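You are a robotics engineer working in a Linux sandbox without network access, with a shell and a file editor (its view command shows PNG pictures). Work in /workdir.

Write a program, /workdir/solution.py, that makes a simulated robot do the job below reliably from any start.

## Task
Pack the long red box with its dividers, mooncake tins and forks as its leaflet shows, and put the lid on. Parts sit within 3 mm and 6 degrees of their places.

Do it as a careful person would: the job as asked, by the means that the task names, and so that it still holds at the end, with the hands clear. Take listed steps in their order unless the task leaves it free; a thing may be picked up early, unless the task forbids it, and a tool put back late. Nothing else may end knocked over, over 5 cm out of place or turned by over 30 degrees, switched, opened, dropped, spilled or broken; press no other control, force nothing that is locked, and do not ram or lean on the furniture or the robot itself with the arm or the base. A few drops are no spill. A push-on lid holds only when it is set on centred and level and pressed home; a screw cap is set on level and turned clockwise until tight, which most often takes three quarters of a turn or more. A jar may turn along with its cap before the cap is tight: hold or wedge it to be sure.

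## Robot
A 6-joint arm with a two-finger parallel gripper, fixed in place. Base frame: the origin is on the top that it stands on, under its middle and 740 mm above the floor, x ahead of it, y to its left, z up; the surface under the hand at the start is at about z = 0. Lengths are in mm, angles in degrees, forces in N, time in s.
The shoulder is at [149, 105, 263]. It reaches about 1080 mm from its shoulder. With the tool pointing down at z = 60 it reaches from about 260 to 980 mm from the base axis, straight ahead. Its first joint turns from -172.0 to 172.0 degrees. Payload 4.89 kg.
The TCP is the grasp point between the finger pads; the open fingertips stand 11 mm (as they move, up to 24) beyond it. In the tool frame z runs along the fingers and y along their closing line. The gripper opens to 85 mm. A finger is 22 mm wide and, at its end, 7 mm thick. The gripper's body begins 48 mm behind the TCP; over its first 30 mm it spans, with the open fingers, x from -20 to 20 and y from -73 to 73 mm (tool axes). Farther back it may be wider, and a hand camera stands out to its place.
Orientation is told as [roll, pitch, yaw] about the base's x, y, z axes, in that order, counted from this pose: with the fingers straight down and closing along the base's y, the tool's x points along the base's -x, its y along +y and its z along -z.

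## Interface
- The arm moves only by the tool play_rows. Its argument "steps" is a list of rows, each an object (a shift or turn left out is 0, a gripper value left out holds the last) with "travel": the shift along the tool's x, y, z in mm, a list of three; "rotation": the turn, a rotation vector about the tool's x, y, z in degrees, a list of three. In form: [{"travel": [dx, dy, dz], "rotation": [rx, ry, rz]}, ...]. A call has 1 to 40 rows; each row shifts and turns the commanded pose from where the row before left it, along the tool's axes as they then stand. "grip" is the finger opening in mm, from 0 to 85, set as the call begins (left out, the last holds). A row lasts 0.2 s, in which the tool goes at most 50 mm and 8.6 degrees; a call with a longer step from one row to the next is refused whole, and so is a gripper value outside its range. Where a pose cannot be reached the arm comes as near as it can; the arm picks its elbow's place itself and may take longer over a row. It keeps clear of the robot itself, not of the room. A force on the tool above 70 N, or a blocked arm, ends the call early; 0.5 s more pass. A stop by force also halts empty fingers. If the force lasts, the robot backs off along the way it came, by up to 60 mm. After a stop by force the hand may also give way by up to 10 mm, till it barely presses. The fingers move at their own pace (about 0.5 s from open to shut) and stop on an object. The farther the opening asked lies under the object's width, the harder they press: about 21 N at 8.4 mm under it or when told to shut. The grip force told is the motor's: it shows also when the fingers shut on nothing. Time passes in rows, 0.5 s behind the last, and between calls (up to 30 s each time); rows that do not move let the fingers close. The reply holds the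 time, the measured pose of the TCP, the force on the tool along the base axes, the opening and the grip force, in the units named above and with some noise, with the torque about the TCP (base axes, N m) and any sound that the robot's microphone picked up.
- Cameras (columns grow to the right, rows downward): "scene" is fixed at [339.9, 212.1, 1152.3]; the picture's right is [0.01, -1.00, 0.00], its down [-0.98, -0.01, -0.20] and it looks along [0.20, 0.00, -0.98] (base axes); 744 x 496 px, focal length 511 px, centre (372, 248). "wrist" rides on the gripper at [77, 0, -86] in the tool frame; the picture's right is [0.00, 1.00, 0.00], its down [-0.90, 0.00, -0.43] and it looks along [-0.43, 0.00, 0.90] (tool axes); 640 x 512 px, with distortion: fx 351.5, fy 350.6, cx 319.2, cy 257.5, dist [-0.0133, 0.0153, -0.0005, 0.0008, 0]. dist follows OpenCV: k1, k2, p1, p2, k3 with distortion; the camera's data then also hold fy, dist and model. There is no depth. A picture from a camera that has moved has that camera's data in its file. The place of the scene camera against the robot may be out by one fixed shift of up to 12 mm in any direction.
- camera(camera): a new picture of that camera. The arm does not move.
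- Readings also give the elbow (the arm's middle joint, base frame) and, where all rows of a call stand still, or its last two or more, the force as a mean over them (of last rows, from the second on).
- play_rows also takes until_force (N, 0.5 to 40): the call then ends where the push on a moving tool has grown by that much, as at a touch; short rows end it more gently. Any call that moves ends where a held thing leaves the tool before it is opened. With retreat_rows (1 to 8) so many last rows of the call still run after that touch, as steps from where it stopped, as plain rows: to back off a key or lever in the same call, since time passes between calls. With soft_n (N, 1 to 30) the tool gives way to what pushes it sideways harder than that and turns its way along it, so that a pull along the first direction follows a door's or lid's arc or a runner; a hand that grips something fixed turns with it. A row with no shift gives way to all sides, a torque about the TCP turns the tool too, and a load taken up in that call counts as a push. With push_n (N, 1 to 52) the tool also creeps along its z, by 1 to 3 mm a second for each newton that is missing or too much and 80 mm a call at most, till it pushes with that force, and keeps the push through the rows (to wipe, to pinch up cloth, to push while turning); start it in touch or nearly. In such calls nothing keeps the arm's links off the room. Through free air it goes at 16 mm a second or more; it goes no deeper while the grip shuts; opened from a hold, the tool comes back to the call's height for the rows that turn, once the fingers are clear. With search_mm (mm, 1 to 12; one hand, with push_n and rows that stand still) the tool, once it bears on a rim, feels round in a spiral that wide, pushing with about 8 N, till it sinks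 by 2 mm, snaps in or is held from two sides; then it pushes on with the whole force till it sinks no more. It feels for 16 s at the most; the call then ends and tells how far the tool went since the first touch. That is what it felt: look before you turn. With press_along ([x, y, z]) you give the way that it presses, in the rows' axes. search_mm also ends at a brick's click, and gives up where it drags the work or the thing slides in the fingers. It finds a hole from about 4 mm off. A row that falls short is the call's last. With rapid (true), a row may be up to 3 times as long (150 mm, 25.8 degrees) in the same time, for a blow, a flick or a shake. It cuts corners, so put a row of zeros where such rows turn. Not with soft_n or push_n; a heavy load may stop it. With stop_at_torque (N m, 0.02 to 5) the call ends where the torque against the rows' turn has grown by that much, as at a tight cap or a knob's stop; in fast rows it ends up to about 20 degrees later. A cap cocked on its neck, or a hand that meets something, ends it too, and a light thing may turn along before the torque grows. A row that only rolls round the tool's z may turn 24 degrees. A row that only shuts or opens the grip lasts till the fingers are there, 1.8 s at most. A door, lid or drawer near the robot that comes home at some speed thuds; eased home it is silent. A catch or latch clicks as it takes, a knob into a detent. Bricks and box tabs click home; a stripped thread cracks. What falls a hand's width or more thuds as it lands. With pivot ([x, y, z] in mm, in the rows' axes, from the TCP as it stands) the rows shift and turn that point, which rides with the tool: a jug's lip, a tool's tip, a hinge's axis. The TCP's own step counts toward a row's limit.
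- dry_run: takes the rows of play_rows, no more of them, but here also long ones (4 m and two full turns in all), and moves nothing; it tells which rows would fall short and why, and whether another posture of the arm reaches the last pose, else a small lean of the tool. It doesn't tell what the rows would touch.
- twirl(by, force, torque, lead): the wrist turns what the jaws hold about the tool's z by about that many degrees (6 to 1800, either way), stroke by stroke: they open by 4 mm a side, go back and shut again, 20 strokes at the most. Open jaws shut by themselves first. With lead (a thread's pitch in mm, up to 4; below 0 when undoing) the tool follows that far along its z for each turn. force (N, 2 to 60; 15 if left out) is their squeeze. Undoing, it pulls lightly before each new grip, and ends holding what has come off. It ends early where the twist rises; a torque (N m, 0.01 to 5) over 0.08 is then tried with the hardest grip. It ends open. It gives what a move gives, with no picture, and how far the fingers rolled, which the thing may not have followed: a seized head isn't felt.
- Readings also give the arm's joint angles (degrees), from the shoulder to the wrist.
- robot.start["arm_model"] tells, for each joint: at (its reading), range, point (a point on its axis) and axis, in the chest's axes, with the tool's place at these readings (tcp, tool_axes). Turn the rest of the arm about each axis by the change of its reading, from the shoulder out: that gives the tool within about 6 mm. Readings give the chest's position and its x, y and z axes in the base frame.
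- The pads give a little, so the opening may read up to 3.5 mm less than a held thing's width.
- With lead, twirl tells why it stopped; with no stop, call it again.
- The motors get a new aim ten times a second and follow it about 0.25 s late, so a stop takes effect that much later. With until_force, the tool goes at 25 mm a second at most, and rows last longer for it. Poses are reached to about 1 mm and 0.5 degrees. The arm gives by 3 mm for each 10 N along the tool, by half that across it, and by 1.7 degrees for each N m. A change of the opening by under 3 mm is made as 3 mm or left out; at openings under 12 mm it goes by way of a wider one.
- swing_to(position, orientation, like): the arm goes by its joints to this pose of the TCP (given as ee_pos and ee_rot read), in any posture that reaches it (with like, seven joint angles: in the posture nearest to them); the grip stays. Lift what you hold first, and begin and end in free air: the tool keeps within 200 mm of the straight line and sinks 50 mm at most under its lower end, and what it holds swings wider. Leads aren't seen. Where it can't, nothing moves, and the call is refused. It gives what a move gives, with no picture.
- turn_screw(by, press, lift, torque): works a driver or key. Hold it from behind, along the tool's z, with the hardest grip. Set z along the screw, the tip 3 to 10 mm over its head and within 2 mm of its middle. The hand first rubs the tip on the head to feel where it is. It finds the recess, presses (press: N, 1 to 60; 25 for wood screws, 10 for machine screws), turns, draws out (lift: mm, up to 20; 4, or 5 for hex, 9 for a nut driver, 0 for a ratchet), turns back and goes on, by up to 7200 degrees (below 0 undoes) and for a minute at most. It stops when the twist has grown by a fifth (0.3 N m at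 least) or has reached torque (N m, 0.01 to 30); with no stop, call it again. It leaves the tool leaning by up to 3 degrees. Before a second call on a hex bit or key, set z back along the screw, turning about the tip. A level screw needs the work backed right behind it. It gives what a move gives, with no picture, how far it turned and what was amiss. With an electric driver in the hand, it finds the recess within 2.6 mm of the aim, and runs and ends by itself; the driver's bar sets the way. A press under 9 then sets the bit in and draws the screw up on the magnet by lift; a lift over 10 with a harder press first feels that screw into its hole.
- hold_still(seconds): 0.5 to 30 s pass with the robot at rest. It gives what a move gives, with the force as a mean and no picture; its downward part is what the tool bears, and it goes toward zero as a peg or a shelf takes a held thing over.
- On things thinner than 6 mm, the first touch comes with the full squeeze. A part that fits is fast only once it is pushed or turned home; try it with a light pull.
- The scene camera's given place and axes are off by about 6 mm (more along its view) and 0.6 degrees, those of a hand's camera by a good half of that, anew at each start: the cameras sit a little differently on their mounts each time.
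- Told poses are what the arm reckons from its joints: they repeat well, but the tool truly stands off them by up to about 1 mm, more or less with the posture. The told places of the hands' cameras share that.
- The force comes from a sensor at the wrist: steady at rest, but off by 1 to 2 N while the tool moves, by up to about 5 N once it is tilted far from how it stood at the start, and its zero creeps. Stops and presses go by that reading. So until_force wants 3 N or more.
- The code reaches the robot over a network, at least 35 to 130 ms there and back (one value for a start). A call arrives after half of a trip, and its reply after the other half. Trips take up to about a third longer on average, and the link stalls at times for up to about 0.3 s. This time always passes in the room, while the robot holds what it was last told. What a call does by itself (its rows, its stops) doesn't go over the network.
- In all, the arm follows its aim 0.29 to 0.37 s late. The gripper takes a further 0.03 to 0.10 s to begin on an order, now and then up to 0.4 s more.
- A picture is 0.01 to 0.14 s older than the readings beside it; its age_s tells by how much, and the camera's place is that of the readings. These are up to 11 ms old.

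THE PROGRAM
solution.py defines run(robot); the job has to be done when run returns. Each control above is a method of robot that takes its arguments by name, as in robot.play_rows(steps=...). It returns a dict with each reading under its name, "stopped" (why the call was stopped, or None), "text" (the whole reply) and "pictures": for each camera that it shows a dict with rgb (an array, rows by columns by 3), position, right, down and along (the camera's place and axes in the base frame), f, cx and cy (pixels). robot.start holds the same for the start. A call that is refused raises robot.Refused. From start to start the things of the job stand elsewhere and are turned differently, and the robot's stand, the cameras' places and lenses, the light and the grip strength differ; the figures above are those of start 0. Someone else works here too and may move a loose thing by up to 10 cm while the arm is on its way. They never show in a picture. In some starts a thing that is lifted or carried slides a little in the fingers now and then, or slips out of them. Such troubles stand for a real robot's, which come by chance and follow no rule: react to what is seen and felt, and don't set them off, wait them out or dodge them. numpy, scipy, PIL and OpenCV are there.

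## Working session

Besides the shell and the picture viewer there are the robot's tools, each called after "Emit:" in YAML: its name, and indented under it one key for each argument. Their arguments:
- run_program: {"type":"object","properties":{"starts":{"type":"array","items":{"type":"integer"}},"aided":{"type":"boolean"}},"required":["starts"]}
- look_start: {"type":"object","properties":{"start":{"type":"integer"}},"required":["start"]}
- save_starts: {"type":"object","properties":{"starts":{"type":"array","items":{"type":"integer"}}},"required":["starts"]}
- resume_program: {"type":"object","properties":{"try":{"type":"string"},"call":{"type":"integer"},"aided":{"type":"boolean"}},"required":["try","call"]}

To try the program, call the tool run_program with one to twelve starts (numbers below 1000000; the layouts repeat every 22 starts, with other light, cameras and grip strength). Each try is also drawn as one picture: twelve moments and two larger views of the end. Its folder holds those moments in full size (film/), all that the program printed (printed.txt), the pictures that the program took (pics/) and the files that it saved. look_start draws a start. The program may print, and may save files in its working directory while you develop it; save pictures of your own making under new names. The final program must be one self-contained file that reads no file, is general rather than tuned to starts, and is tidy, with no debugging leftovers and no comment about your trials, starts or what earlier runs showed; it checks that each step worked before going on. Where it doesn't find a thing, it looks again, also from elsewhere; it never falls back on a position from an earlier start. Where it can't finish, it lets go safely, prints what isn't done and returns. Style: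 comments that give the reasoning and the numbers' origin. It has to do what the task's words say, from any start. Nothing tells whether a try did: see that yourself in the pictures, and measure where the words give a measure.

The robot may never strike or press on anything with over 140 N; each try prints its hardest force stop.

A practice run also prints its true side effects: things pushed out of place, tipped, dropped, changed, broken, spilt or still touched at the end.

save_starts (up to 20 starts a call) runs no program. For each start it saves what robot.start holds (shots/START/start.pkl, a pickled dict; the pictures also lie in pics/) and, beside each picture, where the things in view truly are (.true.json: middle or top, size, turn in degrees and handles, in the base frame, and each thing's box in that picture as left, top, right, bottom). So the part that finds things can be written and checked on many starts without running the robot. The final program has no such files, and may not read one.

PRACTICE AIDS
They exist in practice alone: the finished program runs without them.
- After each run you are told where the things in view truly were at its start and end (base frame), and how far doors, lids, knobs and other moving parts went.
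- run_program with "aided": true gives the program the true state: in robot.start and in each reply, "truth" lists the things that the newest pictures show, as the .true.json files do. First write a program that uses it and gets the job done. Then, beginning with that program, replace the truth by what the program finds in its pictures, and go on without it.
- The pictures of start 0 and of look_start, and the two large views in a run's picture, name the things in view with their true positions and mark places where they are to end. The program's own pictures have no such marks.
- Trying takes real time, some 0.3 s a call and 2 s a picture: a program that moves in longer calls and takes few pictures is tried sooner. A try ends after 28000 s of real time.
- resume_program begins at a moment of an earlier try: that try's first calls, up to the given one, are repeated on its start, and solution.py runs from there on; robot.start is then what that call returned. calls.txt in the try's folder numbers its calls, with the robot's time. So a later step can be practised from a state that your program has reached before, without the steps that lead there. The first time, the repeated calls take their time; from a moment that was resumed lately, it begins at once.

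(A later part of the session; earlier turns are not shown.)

```bash
cd /workdir/dev; sed -n 246,366p p4_job.py; cd ../runs/043_start92; ls pics | wc -l; ls pics | awk -F_ '$1>=480 && $1<=660' | grep png | tr '\n' ' '
```

```text
        solids, points, found = self.bench.solids([thing]), thing.edges() + (0, 0, 2), []
        for bearing in range(0, 360, 30):
            for length in range(4, 61, 4):
                shift = apply(pose(yaw=bearing), (length, 0, 0))
                if min(solid.distance(points + shift).min() for solid in solids) < -0.5:
                    break
                if length in (4, 8, 16, 32, 60):
                    cost = min(self.taking(thing, grip, shifted(thing.frame, *shift)).min(), 500)
                    cost += 60 * sum(earlier @ shift > 0.8 * length * norm(earlier) for earlier in thing.dragged)
                    found.append((cost + 0.5 * abs(length - 25), shift))
        return [shift for _, shift in sorted(found, key=lambda each: each[0])]


# --------------------------------------------------------------------------
# The job
# --------------------------------------------------------------------------

class Packer:
    TRIES = 12

    def __init__(self, robot):
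        self.bench = Bench(robot)
        self.arm, self.planner = self.bench.arm, Planner(self.bench)
        # numpy raises a ValueError where a measurement comes out empty or singular.
        self.faults = Trouble, robot.Refused, ValueError
        self.done = []              # the parts that are packed, each with its place
        self.is_shaken = False      # something has fallen or caught since the dividers were inspected

    # ----- handling

    def follow(self, tin):
        """Measures a tin on its side once more from just above it, as it may still have been rolling."""
        frame, quality = FALLEN[tin.kind].refine([self.bench.look().balance()], tin.frame, (16, 12, 8, 5, 3, 2),
                                                 self.bench.screens(tin), FIXED)
        shift = (frame - tin.frame)[:2, 3]
        if quality > Fallen.GOOD and norm(shift) > 3:
            tin.frame = shifted(tin.frame, *shift)

    def take(self, thing, grip, number):
        """Grips the thing and lifts it clear."""
        bench, arm, aim = self.bench, self.arm, grip.aims[number]
        thing.tried.append(grip.holds[number])
        # A fallen part's place is less sure, so the fingers open wider where there is room.  Not so for
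        # a flat divider: the tips come forward as they shut, and would jam on what it lies on.
        is_flat = grip is BY_ITS_EDGES[LONG] or grip is BY_ITS_EDGES[SHORT]
        spares = (20, 10, 4) if thing.has_fallen and not is_flat else ()
        deepest = (thing.frame @ aim @ pose(z=-4))[None]
        arm.grip(grip.wide + next((spare for spare in spares
                                   if min(self.planner.room(thing, deepest, grip.wide + spare)) > 3), 0))
        bench.travel(backed(thing.frame @ aim, 50, thing.has_fallen))
        if not thing.has_fallen and not bench.confirm(thing, bench.look()):
            raise Trouble(f'the {thing.kind} is not where it was')
        if thing.kind.is_round and abs(thing.frame[2, 2]) < 0.3:
            self.follow(thing)
        target = thing.frame @ aim
        arm.settle(backed(target, 26, thing.has_fallen))
        # To bite a flat divider's 3 mm edges, the tips go on till they touch what it lies on.
        arm.feel(target @ pose(z=5 * is_flat), 2 if is_flat else 3)
        if (inv(target) @ arm.tool)[2, 3] < -2.5:
            raise Trouble(f'the fingers met something on their way to the {thing.kind}')
        arm.grip(grip.tight)
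        # The pads give, so the opening may read up to 3.5 mm less than the width.
        if not max(grip.width - 4, 1.5) < arm.opening < grip.width + 2.5:
            raise Trouble(f'the fingers did not shut on the {thing.kind}')
        bench.held, thing.grip, thing.in_hand = thing, grip, inv(grip.holds[number])
        thing.in_hand[2, 3] += (inv(arm.tool) @ target)[2, 3]
        if not thing.has_fallen:
            thing.origin = thing.frame
        # A slow lift clears the box's rim, or as much as the robot's overhanging plate allows.
        lifts = np.array([shifted(arm.tool, z=height) for height in range(32, 8, -4)])
        arm.move(lifts[(clearance(arm.kin, lifts, grip.width, [], bench.load()) > 4).argmax()], 6)
        if thing.has_fallen and grip.width == 3:
            self.level(thing)

    def let_go(self, thing, frame):
        self.arm.grip(thing.grip.loose)
        self.bench.held, thing.frame = None, frame
        # A hand that isn't upright may have a finger under the part.
        is_aslant = abs(self.arm.tool[2, 1]) > 0.4
        self.arm.move(backed(self.arm.tool, 40, is_aslant), 8)

    def set_down(self, thing, goal):
        """Lowers the held thing till it touches, at a goal outside the box, and lets go."""
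        target = goal @ inv(thing.in_hand)
        self.bench.travel(shifted(target, z=30))
        # It may sit higher or lower in the fingers than is known, but they have to stay off the table.
        lows = np.array([shifted(target, z=height) for height in range(-8, 3)])
        self.arm.feel(lows[(clearance(self.arm.kin, lows, thing.grip.width, []) > 0).argmax()], 3)
        self.arm.move(shifted(self.arm.tool, z=1))
        thing.has_fallen = tilt_of(goal) > 1 or goal[2, 3] > 1 or thing.has_fallen and thing.kind.is_round
        self.let_go(thing, goal)

    def drag(self, thing):
        """Draws a fallen part that no grip can get at toward open ground, under the shut fingertips."""
        arm, top = self.arm, thing.middle + (0, 0, np.abs(thing.frame[2, 1:3]) @ thing.kind.size[1:] / 2)
        starts = [(top + along * thing.frame[:3, 0], yaw_of(thing.frame) + turn) for turn in range(0, 360, 45)
                  for along in ([0] if thing.kind.is_round else thing.kind.size[0] * np.array([0, -0.2, 0.2]))]
        for shift in self.planner.ways_out(thing)[:20]:
            tool = self.planner.stroke(thing, starts, shift)
            if tool is not None:
                arm.grip(0)
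                self.bench.travel(shifted(tool, z=30))
                thing.dragged.append(shift)
                if not arm.feel(shifted(tool, z=-10), 3):
                    # The rubber pads grip better than the table does.
                    arm.play([arm.tool] * 4 + list(line(arm.tool, shifted(arm.tool, *shift), 3)),
                             push_n=5, press_along=(-arm.tool[2, :3]).tolist())
                    thing.frame = shifted(thing.frame, *shift)
                arm.move(shifted(arm.tool, z=40), 8)
                return
        raise Trouble(f'the {thing.kind} cannot be reached')

    def in_hand(self, thing):
        """Measures how the thing sits in the fingers; returns the view, or None if it didn't show."""
        view = self.bench.look(past_load=False)
        pad = apply(inv(thing.in_hand), (0, 0, 15))
        # It may have slid down by more than a fit can follow.
        slides = [0] if isinstance(thing.kind, Divider) else [0, 5, 10]
        frame, quality, error = max((fit(thing.kind, [view], shifted(thing.frame, z=-slide),
                                         IN_HAND[thing.kind], (16, 12, 8, 5, 3, 2, 2), pivot=pad)
                                     for slide in slides), key=lambda found: found[1])
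1248
481_wrist.png 483_wrist.png 501_wrist.png 503_wrist.png 505_wrist.png 507_wrist.png 510_wrist.png 512_wrist.png 514_wrist.png 516_wrist.png 518_wrist.png 520_wrist.png 522_wrist.png 524_wrist.png 526_wrist.png 529_wrist.png 531_wrist.png 533_wrist.png 535_wrist.png 537_wrist.png 539_wrist.png 541_wrist.png 544_wrist.png 546_wrist.png 548_wrist.png 550_wrist.png 554_wrist.png 556_wrist.png 558_wrist.png 560_wrist.png 562_wrist.png 565_wrist.png 567_wrist.png 569_wrist.png 571_wrist.png 573_wrist.png 575_wrist.png 577_wrist.png 579_wrist.png 581_wrist.png 583_wrist.png 585_wrist.png 587_wrist.png 590_wrist.png 592_wrist.png 594_wrist.png 596_wrist.png 598_wrist.png 600_wrist.png 602_wrist.png 604_wrist.png 606_wrist.png 609_wrist.png 611_wrist.png 613_wrist.png 615_wrist.png 624_scene.png 626_scene.png 629_wrist.png 631_wrist.png 633_wrist.png 634_scene.png 636_wrist.png 638_wrist.png 640_wrist.png 641_scene.png 643_wrist.png 645_wrist.png 647_wrist.png 648_scene.png 650_wrist.png 652_wrist.png 654_wrist.png 655_scene.png 657_wrist.png 659_wrist.png 
```

```bash
cd /workdir/dev; cat sv.py | head -40; cat st.py; cat fd.py | head -40; cat p9_debug.py
```

```text
# usage: sv.py cols scale [-o] run:p,p,p ...   (-o: overlay believed outlines)
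import sys; sys.path.insert(0,'/workdir/dev')
from lib import *
a=sys.argv[1:]; cols,sc=int(a[0]),float(a[1]); over='-o' in a; ims=[]
for spec in [x for x in a[2:] if x!='-o']:
    run,ps=spec.split(':')
    for p in map(int,ps.split(',')):
        v,s=runview(run,p,over); im=show(v) if over else np.uint8(v.image[...,:3])
        im=cv2.resize(im,None,fx=sc,fy=sc,interpolation=cv2.INTER_CUBIC if sc>1 else cv2.INTER_AREA)
        if over:
            for k,f in s['things']:
                if (apply(inv(v.camera),apply(f,k.corners()))[:,2]>5).all(): draw(im,v,k,f,sc=sc)
        cv2.putText(im,f'{run} p{p}',(3,14),0,.5,(0,255,255),1); ims.append(im)
mont(ims,cols)
# load a Packer from a saved state: P=load(run,file)
import sys; sys.argv=sys.argv[:1]
exec(open('/workdir/dev/ksim.py').read().split("if __name__")[0])
KIND={k.name:k for k in KN.values()}
NOTE=[]
def load(run,n=None):
    fs=sorted(glob.glob(f'/workdir/runs/{run}/state*.pkl'),key=lambda f:int(f.split('state')[1][:-4]))
    s=pickle.load(open(fs[-1] if n is None else f'/workdir/runs/{run}/state{n}.pkl','rb'))
    st=int(run.split('_start')[1])
    start=pickle.load(open(f'/workdir/shots/{st%22}/start.pkl','rb')); P=Packer(Fake(start)); b=P.bench; b.unknown=[]
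    b.things=[Thing(KIND[n],f) for n,f in s['things']]; b.points=s['points'].astype(float); [setattr(t,'has_fallen',f) for t,f in zip(b.things,s.get('fallen',[]))]; b.middle=s['middle']; b.start=s['start']
    P.arm.tool=P.arm.robot.tool=s['tool']
    return P
# fallen-part estimator on the look_rounds of practice runs: fd.py [substring]; prints misfits
from lib import *
import re
exec(open('/workdir/dev/p3_bench.py').read())
sel=sys.argv[1]; part=int(sys.argv[2]); cases=[]
for f in sorted(glob.glob('/workdir/runs/02[5-9]_*/log.txt')+glob.glob('/workdir/runs/03*/log.txt')):
    run=f.split('/')[-2]; pics=[]; seen=[]
    for l in open(f):
        m=re.search(r'camera wrist p(\d+)',l)
        if m: pics.append(int(m[1]))
        m=re.match(r'look_round #\d+ \[(.*?)\] -> (\w+) (.*) middle \[(.*?)\]',l)
        if m:
            place=np.array(m[1].split(),float); mid=np.array(m[4].split(),float)
            if re.search(sel,run+m[3]+f' p{pics[-5]} ') and not any(norm(x-place)<25 for x in seen): cases.append((run,pics[-5:],KIND[m[3]],place))
            seen.append(place)
n=0
for run,pics,k,place in cases[part::2]:
    vs=[runview(run,p) for p in pics]; s=vs[0][1]; views=[v.balance() for v,_ in vs]
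    i=min((i for i,(kk,ff) in enumerate(s['things']) if kk is k),key=lambda i:norm(apply(s['things'][i][1],k.size*[0,0,.5])-place))
    others=[Thing(kk,ff) for j,(kk,ff) in enumerate(s['things']) if j!=i and norm(ff[:3,3]-place)<450]
    T=[t for _,ss in vs for t in ss['truth'] if KN.get(t['name']) is k and not any(o.kind is k and norm(o.middle-t['centre'])<8 for o in others) and norm(t['centre']-place)<170]
    if not T: continue
    tr=min(T[::-1],key=lambda t:norm(t['centre']-place)); n+=1
    t0=time.time(); F=FALLEN[k]; raw=[runview(run,p)[0] for p in pics]
    fr=next((x for x in (k.afloat(raw,place) if isinstance(k,Printed) else ()) if not any(o.kind is k and gap(o.frame,x)[0]<20 for o in others)),None); q=2
    if fr is None: fr,q=F.find(views,place,s['things'][i][1],others)
    c=apply(fr,k.size*[0,0,.5])
    scr=[x for o in others for x in o.solids()]; pv=F.blocks[0].mean(0)
    m=[F.marked(views,x,scr) for x in (fr,fr@pose(*pv,pitch=180)@pose(*-pv))]
    if norm(c-tr['centre'])>3.5 or q<.45 or abs(tilt_of(fr)-tr['tilt'])>12 or m[0]-m[1]<.15 and tr['tilt']>45 or q<2 and tr['tilt']<30 and isinstance(k,Printed) or len(sys.argv)>3: print(run,pics[0],k,f'q={q:.2f} err',(c-tr['centre']).round(),f"tilt {tilt_of(fr):.0f}/{tr['tilt']} marks {m[0]:.2f} {m[1]:.2f} {time.time()-t0:.0f}s",flush=True)
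print(n,'cases')


# ======== development only ========
import pickle, time, traceback
np.set_printoptions(precision=1, suppress=True, linewidth=160)
LOG = open('log.txt', 'w')
STATE = {'n': 0}; VIEWS = []
_print = print
def log(*a):
    _print(*a, file=LOG, flush=True)
def tw(m): return np.r_[m[:3, 3], Rotation.from_matrix(m[:3, :3]).as_rotvec(degrees=True)]
class Spy:
    def __init__(self, robot):
        self.robot, self.start, self.Refused = robot, robot.start, robot.Refused
    def __getattr__(self, name):
        def call(**k):
            STATE['n'] += 1
            r = getattr(self.robot, name)(**k)
            if name == 'camera':
                b = STATE.get('bench'); STATE['pic'] = STATE.get('pic', 0) + 1
                log(f"  #{STATE['n']} camera {k['camera']} p{STATE['pic']}")
                if b: VIEWS.append(dict(n=STATE['n'], tool=b.arm.tool, opening=b.arm.opening, truth=r.get('truth'), t=b.arm.reply['time_s'], mount=b.mount, held=b.held and (b.things.index(b.held), b.held.in_hand), things=[(t.kind.name, t.frame) for t in b.things]))
            elif r.get('stopped') or r.get('heard') or any('reach' in key for key in r):
                log(f"  #{STATE['n']} {name} t={r.get('time_s')} pos={r.get('ee_pos')} open={r.get('opening')} F={r.get('wrist_force')} stopped={str(r.get('stopped')).replace('the force on the tool changed by as much as was asked; the commanded pose now lies on the row', 'FORCE').replace(chr(39) + 's line, as far along as the tool got', '')} heard={r.get('heard')}", [(key, r[key]) for key in r if 'reach' in key])
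            return r
        return call
_fit = fit
def fit(kind, views, frame, *a, **k):
    r = _fit(kind, views, frame, *a, **k)
    import sys
    who = sys._getframe(1).f_code.co_name
    if who not in ('measure', 'detect') and not (who == '<genexpr>' and r[1] < .5): log(f'    fit[{who}] {kind} q={r[1]:.2f} d={tw(inv(frame) @ r[0])} sd={r[2]}')
    return r
def traced(cls, name, show):
    f = getattr(cls, name)
    def g(self, *a, **k):
        log(f"{name} #{STATE['n']} t={self.arm.reply['time_s']} cpu={time.process_time():.0f}", show(self, *a))
        STATE['bench'] = getattr(self, 'bench', self)
        if name in SAVE: dump(self.bench if hasattr(self, 'bench') else self, f"state{STATE['n']}.pkl")
        try:
            r = f(self, *a, **k)
            return r
        except Trouble as e:
            log(f'  TROUBLE in {name}: {e}'); raise
    setattr(cls, name, g)
SAVE = ('pack', 'take', 'drag')
def dump(b, file):
    pickle.dump(dict(things=[(t.kind.name, t.frame) for t in b.things], fallen=[t.has_fallen for t in b.things], points=b.points.astype(np.int16), mount=b.mount, middle=b.middle, start=b.start, camera=b.camera, tool=b.arm.tool), open(file, 'wb'))
def th(t): return f'{t.kind} at {t.position} yaw {yaw_of(t.frame):.1f}' + f' FALLEN tilt {tilt_of(t.frame):.0f}' * bool(t.has_fallen)
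def hd(h): return f'hold {h[:3, 3]} yaw {yaw_of(h @ DOWN):.0f} lean {tilt_of(h @ DOWN):.0f}'
traced(Bench, 'overview', lambda s, t, *a: f'{t} missing {list(map(str, s.missing()))}')
traced(Bench, 'calibrate', lambda s: f'{len(s.points)} points')
traced(Bench, 'locate', lambda s, t: th(t))
traced(Packer, 'pack', lambda s, k, p, *a: f'{k.kind} mount {tw(s.bench.mount)}')
def gn(g): return next(n for n, d in (('plain', GRIPS), ('round', {0: ROUND_TIN}), ('ends', {0: BY_ITS_ENDS}), ('edges', BY_ITS_EDGES), ('scoop', SCOOPS)) if g in d.values())
traced(Packer, 'take', lambda s, t, g, n: f'{th(t)} {gn(g)} {hd(g.holds[n])} tool lean {tilt_of(t.frame @ g.aims[n] @ DOWN):.0f}')
traced(Packer, 'set_down', lambda s, t, g: f'{t.kind} open {s.arm.opening} to {g[:3, 3]} tilt {tilt_of(g):.0f}')
traced(Packer, 'drag', lambda s, t: th(t))
traced(Packer, 'square', lambda s, t, turn: f'{th(t)} {turn:.1f}')
traced(Packer, 'inspect_dividers', lambda s: '')
_round = Bench.look_round
def look_round(self, thing, place):
    r = _round(self, thing, place)
    log(f"look_round #{STATE['n']} {place} -> {r} {thing.kind} middle {thing.middle} tilt {tilt_of(thing.frame):.0f} yaw {yaw_of(thing.frame):.0f} cpu={time.process_time():.0f}")
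    return r
Bench.look_round = look_round
traced(Packer, 'put', lambda s, t, g, *a: f'open {s.arm.opening} grip {s.arm.reply["grip_force"]}')
traced(Packer, 'level', lambda s, t: '')
_moved = Bench.moved
def moved(self, thing, frame):
    if gap(thing.frame, frame)[0] > 8: log(f'  MOVED {thing.kind} {tw(inv(thing.frame) @ frame)}')
    _moved(self, thing, frame)
Bench.moved = moved
_placed = Packer.is_placed
def is_placed(self, thing, place, view):
    thing.miss = None; r = _placed(self, thing, place, view)
    if thing.miss: log(f'  >> {thing.kind}: {thing.miss[0]:.1f} mm and {thing.miss[1]:.1f} degrees from its place')
    return r
Packer.is_placed = is_placed
traced(Packer, 'recover', lambda s: f'open {s.arm.opening} at {s.arm.tool[:3, 3]}')
def print(text):
    log('  >>', text)
    if 'from its place' not in text: _print(text[:110])
_run = run
def run(robot):
    try: _run(Spy(robot))
    finally: pickle.dump(VIEWS, open('views.pkl', 'wb'))
    log(f'end cpu={time.process_time():.0f}')
```

```bash
cd /workdir/runs/043_start92/pics; cat > /tmp/mm.py <<'E'
import sys,cv2,numpy as np
cols=int(sys.argv[1]); sc=float(sys.argv[2]); ims=[]
for f in sys.argv[3:]:
    im=cv2.imread(f); im=cv2.resize(im,(int(640*sc),int(512*sc)),interpolation=cv2.INTER_AREA); cv2.putText(im,f.split('/')[-1][:-4],(3,14),0,.5,(0,255,255),1); ims.append(im)
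while len(ims)%cols: ims.append(ims[0]*0)
cv2.imwrite('/tmp/m.png',np.vstack([np.hstack(ims[i:i+cols]) for i in range(0,len(ims),cols)]))
E
python /tmp/mm.py 5 0.55 $(for n in 481 483 501 503 505 507 510 512 514 516 518 520 522 524 526 529 531 533 535 537; do echo ${n}_wrist.png; done); cat 501_wrist.json | head -c 600; sed -n 478,502p ../calls.txt | tr '\n' ';'
```

```text
{"position": [419.2, -190.4, 397.5], "right": [-0.9654, 0.2608, -0.0011], "down": [0.2562, 0.949, 0.1835], "along": [0.0489, 0.1769, -0.9831], "f": 351.5, "cx": 319.2, "cy": 257.5, "fy": 350.6, "dist": [-0.0133, 0.0153, -0.0005, 0.0008, 0], "model": "radial", "age_s": 0.042}478 1099.4 s camera;479 1102.7 s play_rows;480 1102.8 s camera;481 1121.5 s play_rows;482 1121.5 s camera;483 1129.9 s play_rows;484 1130.0 s camera;485 1133.8 s play_rows;486 1133.9 s camera;487 1137.8 s play_rows;488 1137.8 s camera;489 1141.7 s play_rows;490 1141.7 s camera;491 1160.6 s play_rows;492 1160.7 s camera;493 1168.6 s play_rows;494 1168.6 s camera;495 1172.0 s play_rows;496 1172.1 s camera;497 1175.5 s play_rows;498 1175.5 s camera;499 1179.8 s play_rows;500 1179.8 s camera;501 1204.1 s play_rows;502 1205.4 s play_rows;
```

View /tmp/m.png

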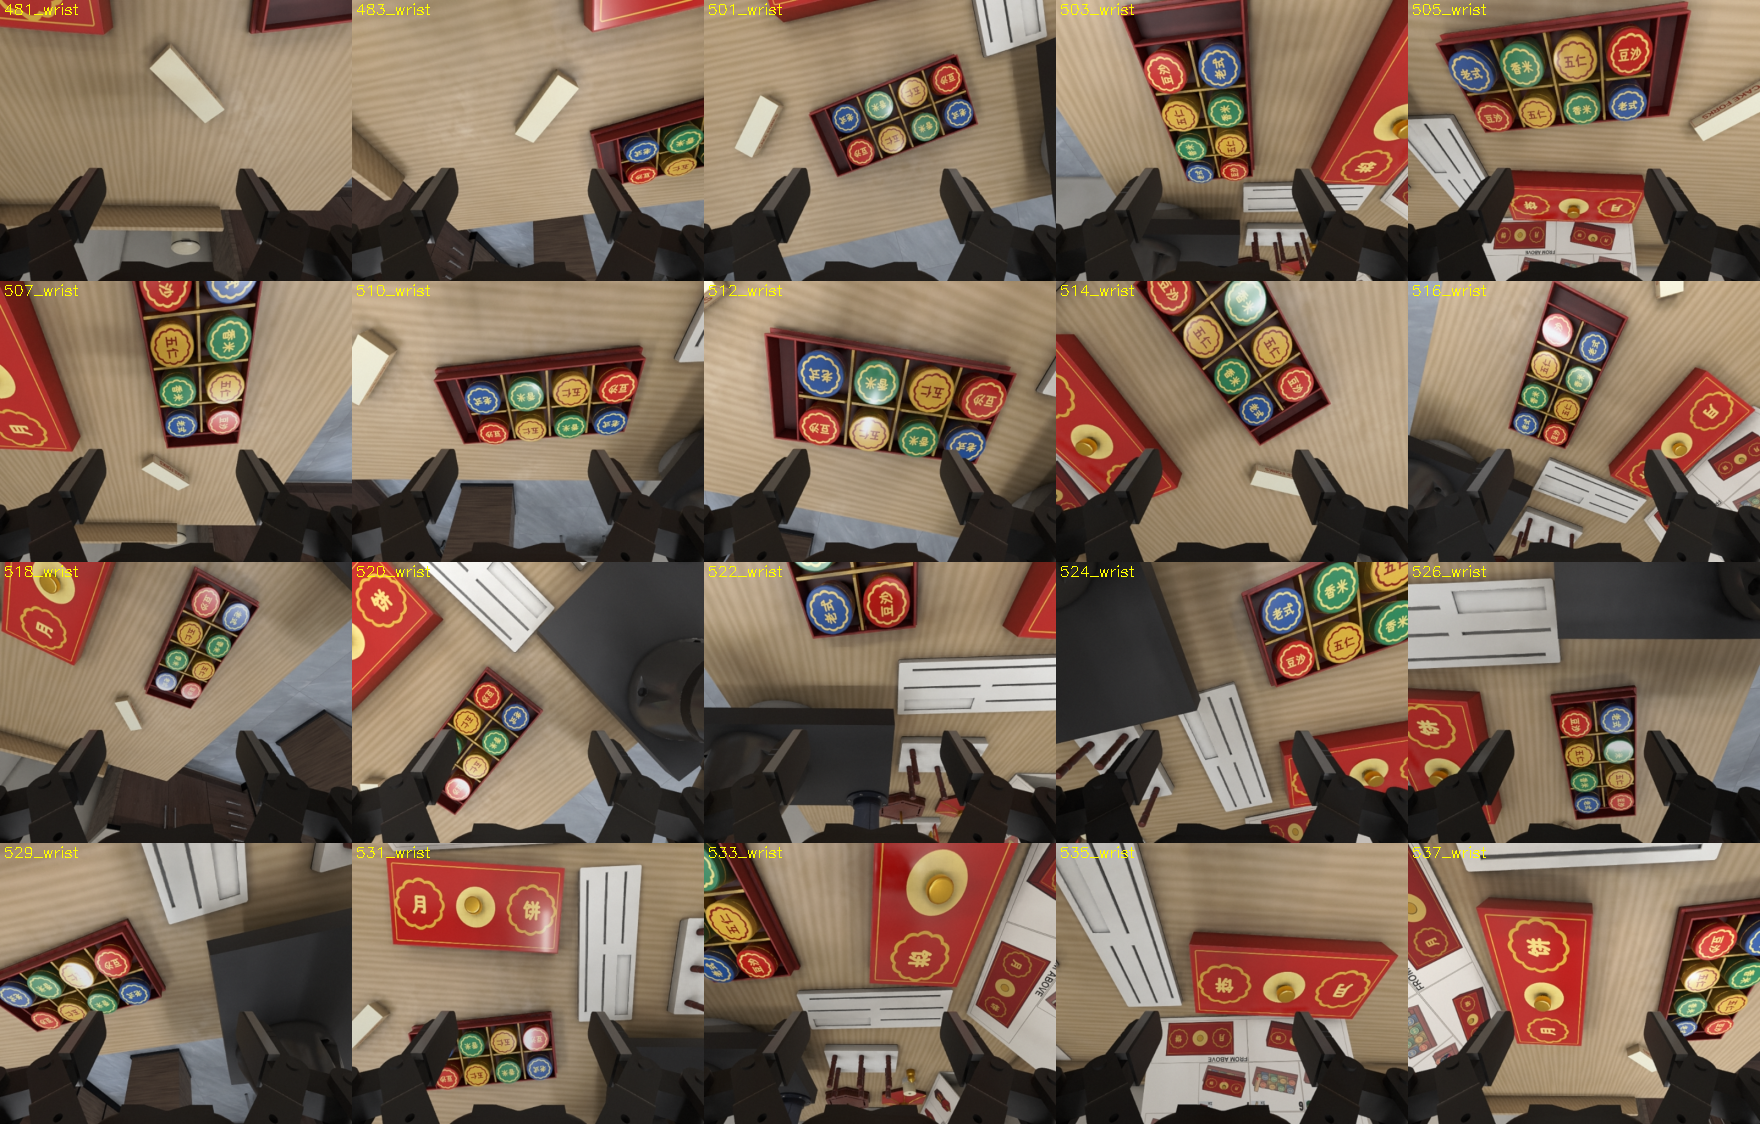

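```bash
cd /workdir/runs/043_start92/pics; L=$(ls | grep png | awk -F_ '$1>=395 && $1<=483' | sort -n); echo $L | wc -w; python /tmp/mm.py 7 0.4 $(echo $L | tr ' ' '\n' | tail -35); awk '$1>=425 && $1<=530 {printf "%s:%s%s ", $1,$2,substr($4,1,1)}' ../calls.txt
```

```text
15
425:939.3p 426:941.8p 427:944.8p 428:946.5p 429:946.5c 430:954.6p 431:954.6c 432:957.9p 433:957.9c 434:961.6p 435:961.6c 436:964.9p 437:964.9c 438:991.6p 439:994.1p 440:995.8p 441:997.0p 442:998.3p 443:999.6p 444:1002.5p 445:1004.1p 446:1006.4p 447:1011.5p 448:1015.1p 449:1016.4p 450:1017.9p 451:1020.2p 452:1025.2p 453:1026.7p 454:1026.7c 455:1034.6p 456:1034.7c 457:1038.5p 458:1038.5c 459:1042.3p 460:1042.4c 461:1046.2p 462:1046.2c 463:1065.7p 464:1065.7c 465:1070.9p 466:1070.9c 467:1075.7p 468:1075.7c 469:1081.9p 470:1081.9c 471:1084.4p 472:1084.5c 473:1091.7p 474:1091.8c 475:1095.1p 476:1095.2c 477:1099.3p 478:1099.4c 479:1102.7p 480:1102.8c 481:1121.5p 482:1121.5c 483:1129.9p 484:1130.0c 485:1133.8p 486:1133.9c 487:1137.8p 488:1137.8c 489:1141.7p 490:1141.7c 491:1160.6p 492:1160.7c 493:1168.6p 494:1168.6c 495:1172.0p 496:1172.1c 497:1175.5p 498:1175.5c 499:1179.8p 500:1179.8c 501:1204.1p 502:1205.4p 503:1207.0p 504:1207.0c 505:1215.0p 506:1215.0c 507:1218.4p 508:1218.5c 509:1221.9p 510:1222.0c 511:1226.2p 512:1226.2c 513:1247.5p 514:1247.6c 515:1253.1p 516:1253.2c 517:1256.4p 518:1256.5c 519:1259.6p 520:1259.6c 521:1262.8p 522:1262.9c 523:1265.2p 524:1265.3c 525:1269.2p 526:1269.2c 527:1273.1p 528:1273.1c 529:1276.6p 530:1276.7c 
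```

View /tmp/m.png

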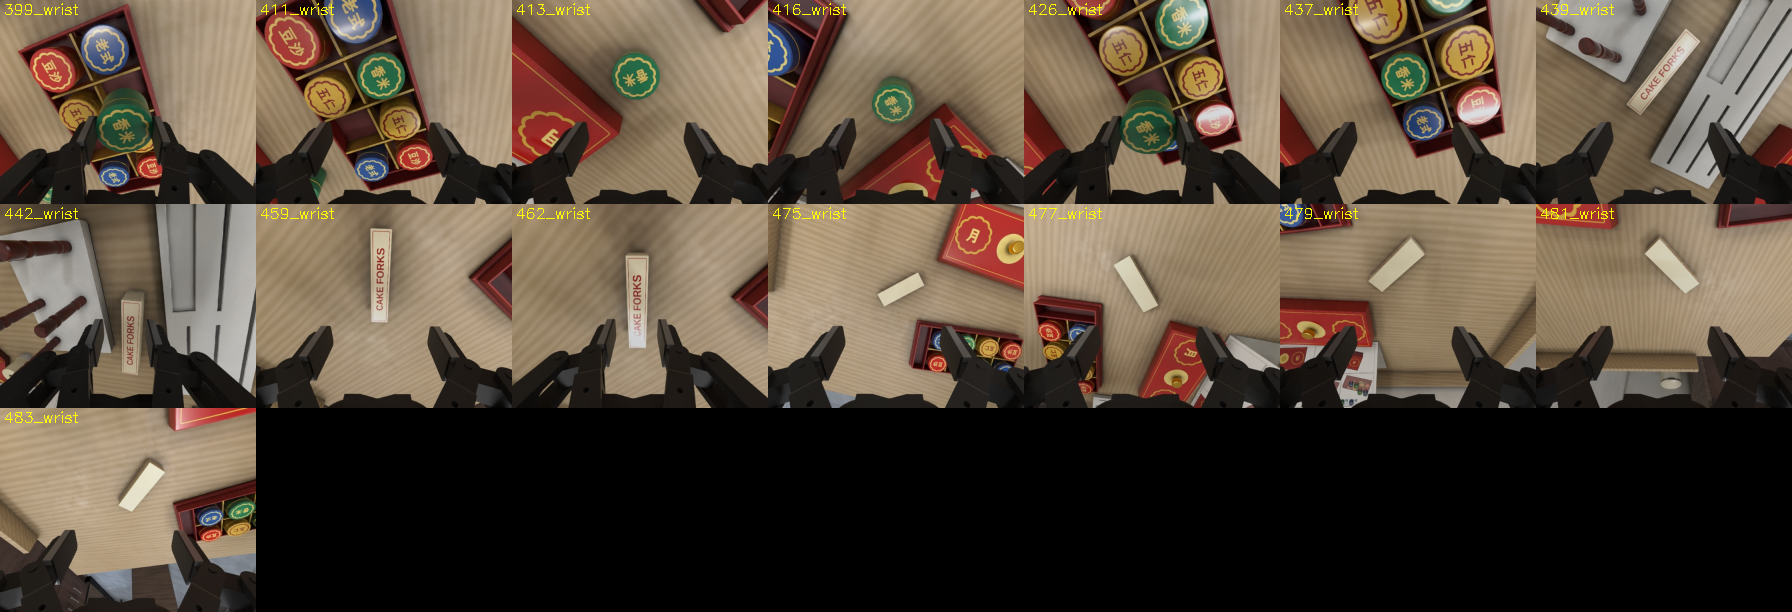

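```bash
cd /workdir/dev; cat lib.py | head -60; sed -n '/^class Fallen/,$p' p2_vision.py
```

```text
import pickle,json,time,glob,sys
exec(open('/workdir/dev/p1_core.py').read()+open('/workdir/dev/p2_vision.py').read())
np.set_printoptions(precision=2,suppress=True,linewidth=160)
KN={'long red box':BOX,'long gold divider':LONG,'short gold divider':SHORT,'fork carton':CARTON,'red mooncake tin':RED,'gold mooncake tin':GOLD,'green mooncake tin':GREEN,'blue mooncake tin':BLUE,'long red lid':LID,'divider holder':HOLDER}
def truths(tr):
    out=[]
    for t in tr:
        k=KN.get(t['name'])
        if k: out.append((k,pose(*t['centre'][:2],t['foot_top_z'][0],t['yaw']+(90 if k in(CARTON,HOLDER) else 0))))
    return out
def wview(pic,rd,mount=np.eye(4)):
    v=View(pic,mount); v.hide_hand(v.camera@inv(NOM),rd['opening']); return v
NOM=pose(77,0,-86); NOM[:3,:3]=Rotation.from_matrix(np.array([[0,1,0],[-.9019,0,-.4319],[-.4319,0,.9019]]).T).as_matrix()
STARTS=[4,5,6,8,10,12,14,16,20,21]
def data(s): return pickle.load(open(f'/workdir/runs/007_start{s}/data.pkl','rb'))
def show(v):
    im=v.image[...,:3].copy(); im[v.image[...,3]<.95]+=[0,60,0]; return np.clip(im,0,255).astype(np.uint8)
def draw(im,v,kind,frame,col=(0,255,255),sc=1):
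    c=kind.corners(); q=(v.pixels(apply(frame,c))+.5)*sc-.5
    cv2.polylines(im,[np.int32(q[1::2]*16)],True,col,1,cv2.LINE_AA,4)
    cv2.polylines(im,[np.int32(((v.pixels(apply(frame,[[0,0,kind.size[2]],[kind.size[0]/2,0,kind.size[2]]]))+.5)*sc-.5)*16)],False,col,1,cv2.LINE_AA,4)
def mont(ims,cols,sc=1,f='/tmp/m.png'):
    ims=[cv2.resize(i,None,fx=sc,fy=sc,interpolation=cv2.INTER_AREA) for i in ims]
    h=max(i.shape[0] for i in ims);w=max(i.shape[1] for i in ims)
    ims=[np.pad(i,((0,h-i.shape[0]),(0,w-i.shape[1]),(0,0))) for i in ims]
    while len(ims)%cols: ims.append(ims[0]*0)
    cv2.imwrite(f,np.vstack([np.hstack(ims[k:k+cols]) for k in range(0,len(ims),cols)])[...,::-1])
import os
KIND={k.name:k for k in KN.values()}
def picture(run,p):
    f=sorted((x for x in glob.glob(f'/workdir/runs/{run}/pics/*.png') if '/000_' not in x),key=lambda x:int(x.split('/')[-1].split('_')[0]))[p-1]
    d=json.load(open(f[:-3]+'json')); d['rgb']=cv2.imread(f)[...,::-1].copy(); return d
def runview(run,p,mask=True):
    s=pickle.load(open(f'/workdir/runs/{run}/views.pkl','rb'))[p-1]
    v=View(picture(run,p),s['mount'])
    if mask: v.hide_hand(s['tool'],s['opening'])
    s['things']=[(KIND[n],f) for n,f in s['things']]
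    if s['held']:
        i,h=s['held']; s['things'][i]=(s['things'][i][0],s['tool']@h)
    return v,s
class Fallen(Plain):
    """A part that may lie any way up.  It is measured in several views, by where its colour ends."""

    GOOD = 0.4              # shaded sides and neighbours of its own colour leave gaps in the outline

    def __init__(self, kind, channel, marks, blocks=None):
        """channel weighs the hues; marks holds short lines (middle, half of its run, the face's
        normal) across a print or notch that tells the top from the bottom."""
        super().__init__(kind.name, kind.size, kind.colour, channel, blocks)
        self.is_round, self.marks = kind.is_round, np.array(marks, float)
        if self.is_round:
            # A prism of 36 faces is within 0.1 mm of the tin.
            radius, height = self.size[0] / 2, self.size[2]
            turns = [pose(yaw=angle)[:3, :3] for angle in range(0, 360, 10)]
            edges = ([[(radius, 0, z), (0, 1, 0), (1, 0, 0), (0, 0, np.sign(z - 1))] for z in (0, height)]
                     + [[(radius, 0, z), (0, 0, 1.5), pose(yaw=5)[:3, 0], pose(yaw=-5)[:3, 0]]
                        for z in np.linspace(4, height - 4, 9)])
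            self.points, self.along, self.side_a, self.side_b = np.vstack(
                [edges @ turn.T for turn in turns]).transpose(1, 0, 2)
            self.owner = np.zeros(len(self.points))

    def shine(self, rgb):
        """0 for the wood and 100 for the part's own colour."""
        own = (hues(self.colour) - hues(WOOD)) @ self.channel
        return np.minimum(100 * ((hues(rgb) - hues(WOOD)) @ self.channel) / own, 100)

    def votes(self, views, points, others):
        """For each point, how many views show the part's colour there, less two for each that doesn't.

        A view has no say where a known thing is in the way, or lends its own like colour.
        """
        table, votes = np.resize(points, (len(points) // 1000 + 1, 1000, 3)), []
        for view in views:
            # Gloss can halve the colour.  Widened by 2 pixels, a thin edge doesn't fall between the points.
            coloured = cv2.dilate(np.float32(blur(self.shine(view.image[..., :3]), 1) > 33), np.ones((5, 5)))
            votes.append(cv2.remap((3 * coloured - 2) * (view.image[..., 3] > 0.95), view.pixels(table), None,
                                   cv2.INTER_NEAREST).ravel()[:len(points)])
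        likely = (np.array(votes) > 0).sum(0) >= 2
        points, votes = points[likely], np.array(votes)[:, likely]
        for other in others:
            for solid in other.solids():
                is_alike = self.shine(other.kind.colour) > 40 and solid.half[2] > 3
                votes[:, solid.distance(points) < 1] = 0
                votes[np.array([solid.hides(view.eye, points, is_alike) for view in views])] = 0
        result = np.zeros(len(likely))
        result[likely] = votes.sum(0)
        return result

    def guesses(self, lump):
        """Frames that fill the lump, in enough attitudes for one of them to be near."""
        own = self.blocks[0].mean(0)
        if self.is_round:
            turns = [pose(yaw=yaw, pitch=pitch) for pitch, step in ((0, 360), (45, 60), (90, 30))
                     for yaw in range(0, 180 if pitch == 90 else 360, step)]
            return [shifted(turn, *lump.mean(0)) @ pose(*-own) for turn in turns]
        axis = np.linalg.svd(lump - lump.mean(0), full_matrices=False)[2][0]
        turn = pose(*lump.mean(0), np.degrees(np.arctan2(axis[1], axis[0])), -np.degrees(np.arcsin(axis[2])))
        # Part of it may be hidden, so either end of the lump may be the true one.
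        ends = np.percentile(apply(inv(turn), lump)[:, 0], (1, 99)) + self.size[0] * np.array([0.5, -0.5])
        return [turn @ pose(x, roll=roll) @ pose(*-own) for x in ends for roll in range(0, 180, 30)]

    def marked(self, views, frame, screens):
        """How much more the marks show than a plain face would; 0 where they can't be seen."""
        middles, runs, normals = self.marks.transpose(1, 0, 2)
        lines = apply(frame, middles[:, None] + runs[:, None] * np.linspace(-1, 1, 17)[:, None])
        contrasts = []
        for view in views:
            rgb, seen = view.at(lines)
            sight = apply(inv(frame), view.eye) - middles
            shown = seen.all(1) & ((sight * normals).sum(1) > 0.3 * norm(sight, axis=1))
            for solid in screens:
                shown &= ~solid.hides(view.eye, lines[:, 8])
            contrasts += list(np.ptp(np.log(rgb[shown] + 15), axis=1).max(1))
        return np.median(contrasts) - 0.2 if contrasts else 0

    def refine(self, views, frame, reaches, screens=(), turn=25):
        spread = 15, 15, 15, turn, turn, FIXED if self.is_round else turn
        return fit(self, views, frame, spread, reaches, screens, self.blocks[0].mean(0))[:2]

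    def find(self, views, centre, last, others):
        """The part's frame near the centre or its last frame, and the quality of the match."""
        screens = [solid for other in others for solid in other.solids()]
        side, (low, high) = np.arange(-200, 201, 4), self.blocks[0]
        points = np.stack(np.meshgrid(centre[0] + side, centre[1] + side, np.arange(2, 110, 4)), -1).reshape(-1, 3)
        lumps = sorted(clumps(points[self.votes(views, points, others) >= 2], 7), key=len, reverse=True)
        guesses = [guess for lump in lumps[:3] if len(lump) > 25 for guess in self.guesses(lump)]
        rough = [self.refine(views, guess, (16, 12, 8, 5)) for guess in guesses + [last]]
        fine = [self.refine(views, frame, (8, 5, 3, 2), screens)
                for frame, _ in sorted(rough, key=lambda found: -found[1])[:5]]
        # Edges alone can also be those of other things, so the inside has to have the colour too.
        inside = low + (high - low) * list(itertools.product(np.linspace(0.2, 0.8, 4), repeat=3))
        fine = [found for found in fine if np.mean(self.votes(views, apply(found[0], inside), others) > 0) > 0.4]
        frame, quality = max(fine, key=lambda found: found[1], default=(np.eye(4), 0.0))
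        # The outline is the same from either side, and upside down.
        middle = pose(*(low + high) / 2)
        frame = frame @ middle @ pose(yaw=180 * (frame[2, 1] < 0)) @ inv(middle)
        # From so low a fall, only a tin can come to stand on its head.
        return max((turned for turned in (frame, frame @ middle @ pose(pitch=180) @ inv(middle))
                    if self.is_round or turned[2, 2] > -0.7),
                   key=lambda turned: self.marked(views, turned, screens)), quality


def clumps(points, apart):
    """The points, split where they lie more than so far apart."""
    tree = cKDTree(points)
    count, number = connected_components(tree.sparse_distance_matrix(tree, apart), directed=False)
    return [points[number == k] for k in range(count)]


# Points on a thing, a direction for each, how far it has to move that way, and the match's quality.
NO_EVIDENCE = np.zeros((0, 3)), np.zeros((0, 3)), np.zeros(0), 0.0

PALE_GOLD = (245, 215, 115)
RED = Tin('red', (200, 35, 30), PALE_GOLD,
          '-11.9,5.4 -1.9,5.4; -10.3,2.6 -3.5,2.6 -3.5,-1.2 -10.3,-1.2 -10.3,2.6; -9.1,-2.2 -8.3,-5.2;'
          '-4.5,-2.2 -5.7,-5.2; -12.5,-6 -1.5,-6; 1.9,5.4 3.7,4; 1.3,1.6 3.1,0.2; 1.5,-6 3.9,-2.2;'
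          '8.3,6 8.3,-1.4; 6.1,3.6 4.9,-0.4; 10.5,3.8 12.3,0.2; 11.9,-0.4 9.3,-4.2 4.9,-6.6')
GOLD = Tin('gold', (215, 160, 50), (130, 30, 15),
           '-11.4,5.5 -2,5.5; -7.2,5.5 -8.8,-5.9; -10.8,0.3 -3.6,0.3 -3.6,-5.9; -12.2,-5.9 -1,-5.9;'
           '4.8,6.3 1.4,0.7; 3.2,2.9 3.2,-6.5; 6.6,3.1 11.8,3.1; 5.6,-4.3 12.8,-4.3')
GREEN = Tin('green', (45, 120, 70), PALE_GOLD,
            '-2.1,6.1 -10.3,4.9; -12.1,3.1 -1.5,3.1; -6.9,5.3 -6.9,-0.7; -12.3,-0.9 -6.9,3.1 -1.3,-0.9;'
            '-9.7,-1.5 -3.9,-1.5 -3.9,-6.7 -9.7,-6.7 -9.7,-1.5; -9.7,-4.1 -3.9,-4.1; 6.9,6.3 6.9,-6.5;'
            '1.5,0.3 12.5,0.3; 3.1,4.7 4.9,2.3; 10.9,4.7 8.9,2.3; 1.7,-5.1 6.9,0 12.3,-5.1')
BLUE = Tin('blue', (40, 75, 140), PALE_GOLD,
           '-11.3,4 -3.9,4; -7.3,6.4 -7.3,1.6; -12.5,1.4 -1.5,1.4; -2.7,5.8 -6.9,1 -12.5,-2.8;'
           '-8.3,-0.6 -8.3,-5.8 -2.3,-6 -2.1,-4.4; -3.5,-1.2 -8.3,-3.2; 1.3,3.4 12.3,3.4;'
           '1.9,-0.4 7.1,-0.4; 4.5,-0.4 4.5,-4.6; 1.3,-5.4 7.5,-3.8; 10.3,6 11.9,4.6;'
           '7.9,6.2 8.7,-0.6 10.5,-4.6 12.1,-6.2 12.5,-4')
TINS = RED, GOLD, GREEN, BLUE

CARTON = Carton(
    '-32.8,2.3 -34.5,3.8 -38,3.8 -40,1.5 -40,-1.5 -38,-3.8 -34.5,-3.8 -32.8,-2.3;'
    '-31,-3.7 -27.7,3.7 -24.4,-3.7; -30,-1.4 -25.4,-1.4;'
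    '-21.2,3.7 -21.2,-3.7; -16.2,3.7 -21,-1; -19,0.5 -15.7,-3.7;'
    '-7.1,3.6 -12.4,3.6 -12.4,-3.6 -6.9,-3.6; -12.4,0 -7.5,0;'
    '4.3,3.6 -0.8,3.6 -0.8,-3.7; -0.8,-0.3 4.1,-0.3;'
    '8.6,3.7 11.6,3.7 13.6,1.5 13.6,-1.5 11.6,-3.7 8.6,-3.7 6.6,-1.5 6.6,1.5 8.6,3.7;'
    '16.6,-3.7 16.6,3.6 21,3.6 22.2,1.5 21,-0.4 16.6,-0.4; 20.2,-0.4 22.3,-3.7;'
    '25.4,3.7 25.4,-3.7; 30.4,3.7 25.6,-1; 27.6,0.5 30.9,-3.7;'
    '39.8,2.4 38.5,3.8 35.5,3.8 34.4,2 35.5,0.6 39,-0.4 40.2,-2 39,-3.8 35.5,-3.8 34,-2.4')

LID = Printed('lid', (302, 145, 40), (200, 40, 35), PALE_GOLD, [
    (1.6, [rectangle(143.4, 64.5)]),
    (4.8, [scallops(41.6, -99.2), scallops(41.6, 99.2)]),
    (69.4, strokes('0,0 0,0')),
    (3.8, strokes('-10.8,-14.4 -6.6,-6.9 -6.3,12.9 8.1,12.9 8.1,-12.9 4.8,-13.8; -6.3,4.5 8.1,4.5;'
                  '-6.3,-3.9 8.1,-3.9', -99.2)
     + strokes('-7.5,14.7 -12.6,4.2; -9.6,8.7 -3,8.7 -5.1,4.5; -8.4,3.6 -8.4,-12 -3,-7.8;'
               '0.6,14.1 2.7,9; 10.5,14.1 8.1,9; -1.5,6.3 13.2,6.3; -2.7,-1.8 14.1,-1.8;'
               '2.7,6.3 2.4,-6.9 -0.9,-14.4; 9.3,6.3 9.3,-14.1', 99.2))], 1.0, bare=28)

BOX = Box()
FLOOR = 6                   # height of the box's floor
PARTITION = 113             # x of the wall between the box's main bay and its fork bay
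LONG, SHORT = Divider('long divider', 254), Divider('short divider', 128)
HOLDER = Holder([(LONG, 0, 42), (SHORT, -75, 7), (SHORT, 75, 7), (SHORT, 75, -28)])
# Only a tin's top is printed.  The long divider is notched from above, the short from below.
RING = [apply(pose(yaw=angle), [(17.5, 0, 42), (5, 0, 0), (0, 0, 1)]) for angle in range(0, 360, 20)]
LETTERS = [[(x, 0, 38), (8, 0, 0), (0, 0, 1)] for x in (-30, -15, 0, 15, 30)]
REDNESS, YELLOWNESS, LIGHTNESS = (2, 0.5, 0), (-1, -1, 0), (0, 0.2, 1)
FALLEN = {RED: Fallen(RED, REDNESS, RING), GREEN: Fallen(GREEN, (-2, -0.5, 0), RING),
          GOLD: Fallen(GOLD, YELLOWNESS, RING), BLUE: Fallen(BLUE, (-1, 0.5, 0), RING),
          LONG: Fallen(LONG, YELLOWNESS, [[(x, 1.5 * y, 21), (7, 0, 0), (0, y, 0)]
                                          for x in (-64.5, 0, 64.5) for y in (-1, 1)]),
          SHORT: Fallen(SHORT, YELLOWNESS, [[(0, 1.5 * y, 5), (7, 0, 0), (0, y, 0)] for y in (-1, 1)]),
          # Only the side that a fallen carton turns to the light stands out from the wood.
          CARTON: Fallen(CARTON, LIGHTNESS, LETTERS, [[(-61, 11, 0), (61, 12, 38)]]),
          LID: Fallen(LID, REDNESS, [[(x, 0, 40), (25, 0, 0), (0, 0, 1)] for x in (-99, 99)])}
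# The levels at which things stand in the box and in the holder.
SEATS = {BOX: {**dict.fromkeys((*TINS, CARTON, LONG, SHORT), FLOOR), LID: 12},
         HOLDER: {**dict.fromkeys(TINS, 13), CARTON: 9, LONG: 5, SHORT: 5},
         LID: dict.fromkeys(TINS, 40)}


# --------------------------------------------------------------------------
# Finding and measuring
# --------------------------------------------------------------------------

def levers(points, normals):
    """How far each point moves along its normal for a shift (mm) and turn (degrees)."""
    return np.hstack([normals, np.radians(np.cross(points, normals))])


def solve(rows, offsets, spread, drift, reach):
    """Least squares that lets outliers go, held near the first guess by its spread.

    Returns the step and its covariance.  Inliers lie within 0.4 pixels.
    """
    stiffness = np.diag((0.4 / np.array(spread, float)) ** 2)
    weights = np.ones(len(offsets))
    for width in np.geomspace(reach, max(0.5, reach / 8), 5):
        system = rows.T @ (rows * weights[:, None]) + stiffness
        step = np.linalg.solve(system, rows.T @ (weights * offsets) - stiffness @ drift)
        weights = 1 / (1 + ((offsets - rows @ step) / width) ** 2) ** 2
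    return step, 0.4 ** 2 * inv(system)


def fit(kind, views, frame, spread=STANDING, reaches=(12, 8, 5, 3, 2, 2), screens=(), pivot=None):
    """Moves the frame till the thing matches the views.

    Returns it with the quality of the match, and with the standard deviations
    that are left.  The spread is about the pivot, or about the thing's middle.
    """
    pivot = kind.size * [0, 0, 0.5] if pivot is None else np.array(pivot)
    drift = np.zeros(6)
    for reach in reaches:
        points, normals, offsets, quality = zip(*[kind.evidence(view, frame, reach, screens)
                                                  for view in views])
        step, covariance = solve(levers(np.vstack(points) - pivot, np.vstack(normals)),
                                 np.concatenate(offsets), spread, drift, reach)
        frame = frame @ pose(*pivot) @ twist(step) @ pose(*-pivot)
        drift += step
    return frame, np.mean(quality), np.sqrt(np.diag(covariance))


def calibrate(views, box):
    """The wrist camera's true pose against the told one, and the box's frame.

    The box is seen from several sides, and only the right mounting makes the
    views agree.  The mounting is off by some 4 mm and 0.4 degrees.
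    """
    mount, drift = np.eye(4), np.zeros(12)
    for reach in (14, 10, 6, 3, 2, 2):
        rows, offsets, quality = [], [], []
        for view in views:
            view.camera = view.told @ mount
            points, normals, offset, share = BOX.evidence(view, box, reach)
            seen = inv(view.camera) @ box
            rows.append(np.hstack([levers(points, normals),
                                   -levers(apply(seen, points), normals @ seen[:3, :3].T)]))
            offsets.append(offset)
            quality.append(share)
        step, _ = solve(np.vstack(rows), np.concatenate(offsets), STANDING + (4, 4, 4, 0.4, 0.4, 0.4),
                        drift, reach)
        box, mount, drift = box @ twist(step[:6]), mount @ twist(step[6:]), drift + step
    for view in views:
        view.camera = view.told @ mount
    return mount, box, min(quality)


def partition_shown(view, box):
    """How clearly the light top edge of the fork bay's partition shows at the box's +x end."""
    x, y = np.meshgrid(PARTITION + np.array([-4, 0, 4]), np.arange(-55, 56, 5))
    rgb, seen = view.at(apply(box, np.dstack([x, y, np.full(x.shape, BOX.size[2])])))
    ridge = rgb[:, 1, 0] - rgb[:, ::2, 0].max(1)
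    return np.median(np.where(seen.all(1), ridge, 0))


def stereo(views):
    """Points of the room that neighbouring views agree on, found by sweeping through depth."""
    def grain(view):
        light = np.log(view.image[..., :3].sum(2) + 40)
        # A hidden pixel gets a value that matches nothing.
        return np.where(cv2.erode(view.image[..., 3], np.ones((7, 7))) > 0.95,
                        blur(light, 0.8) - blur(light, 3), 9).astype(np.float32)

    first, own = views[0], grain(views[0])
    others = [(inv(view.camera) @ first.camera, grain(view)) for view in views[1:]]
    # Inverse depths from 1100 mm to 170 mm, one pixel of shift apart.
    step = 1 / (first.focal * max(norm(seen[:3, 3]) for seen, _ in others))
    nearness = np.arange(1 / 1100, 1 / 170, step)
    costs = np.zeros((len(nearness), *own.shape), np.float32)
    for cost, near in zip(costs, nearness):
        for seen, other in others:
            warp = first.lens @ (seen[:3, :3] + np.outer(seen[:3, 3], [0, 0, near])) @ inv(first.lens)
            moved = cv2.warpPerspective(other, warp, own.shape[::-1], borderValue=9,
                                        flags=cv2.INTER_LINEAR | cv2.WARP_INVERSE_MAP)
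            cost += cv2.blur(np.abs(moved - own), (7, 7)) / len(others)
    texture = cv2.blur(np.abs(own), (7, 7))
    row, column = np.nonzero((texture > 0.012) & (texture < 0.4) & (np.abs(own) > 0.7 * texture))
    costs, index = costs[:, row, column], np.arange(len(row))
    best = np.clip(costs.argmin(0), 1, len(nearness) - 2)
    a, b, c = (costs[best + k, index] for k in (-1, 0, 1))
    costs[np.abs(np.arange(len(nearness))[:, None] - best) < 3] = 9
    # A match counts if it is close, and far better than at any other depth.
    sure = (b < 0.5 * texture[row, column]) & (b < 0.55 * costs.min(0)) & (np.maximum(a, c) < 0.5)
    near = nearness[best] + step * np.clip((a - c) / (2 * (np.maximum(a, c) - b) + 1e-9), -1, 1)
    rays = np.column_stack([column, row, np.ones(len(row))]) @ inv(first.lens).T
    return apply(first.camera, (rays / near[:, None])[sure])
```

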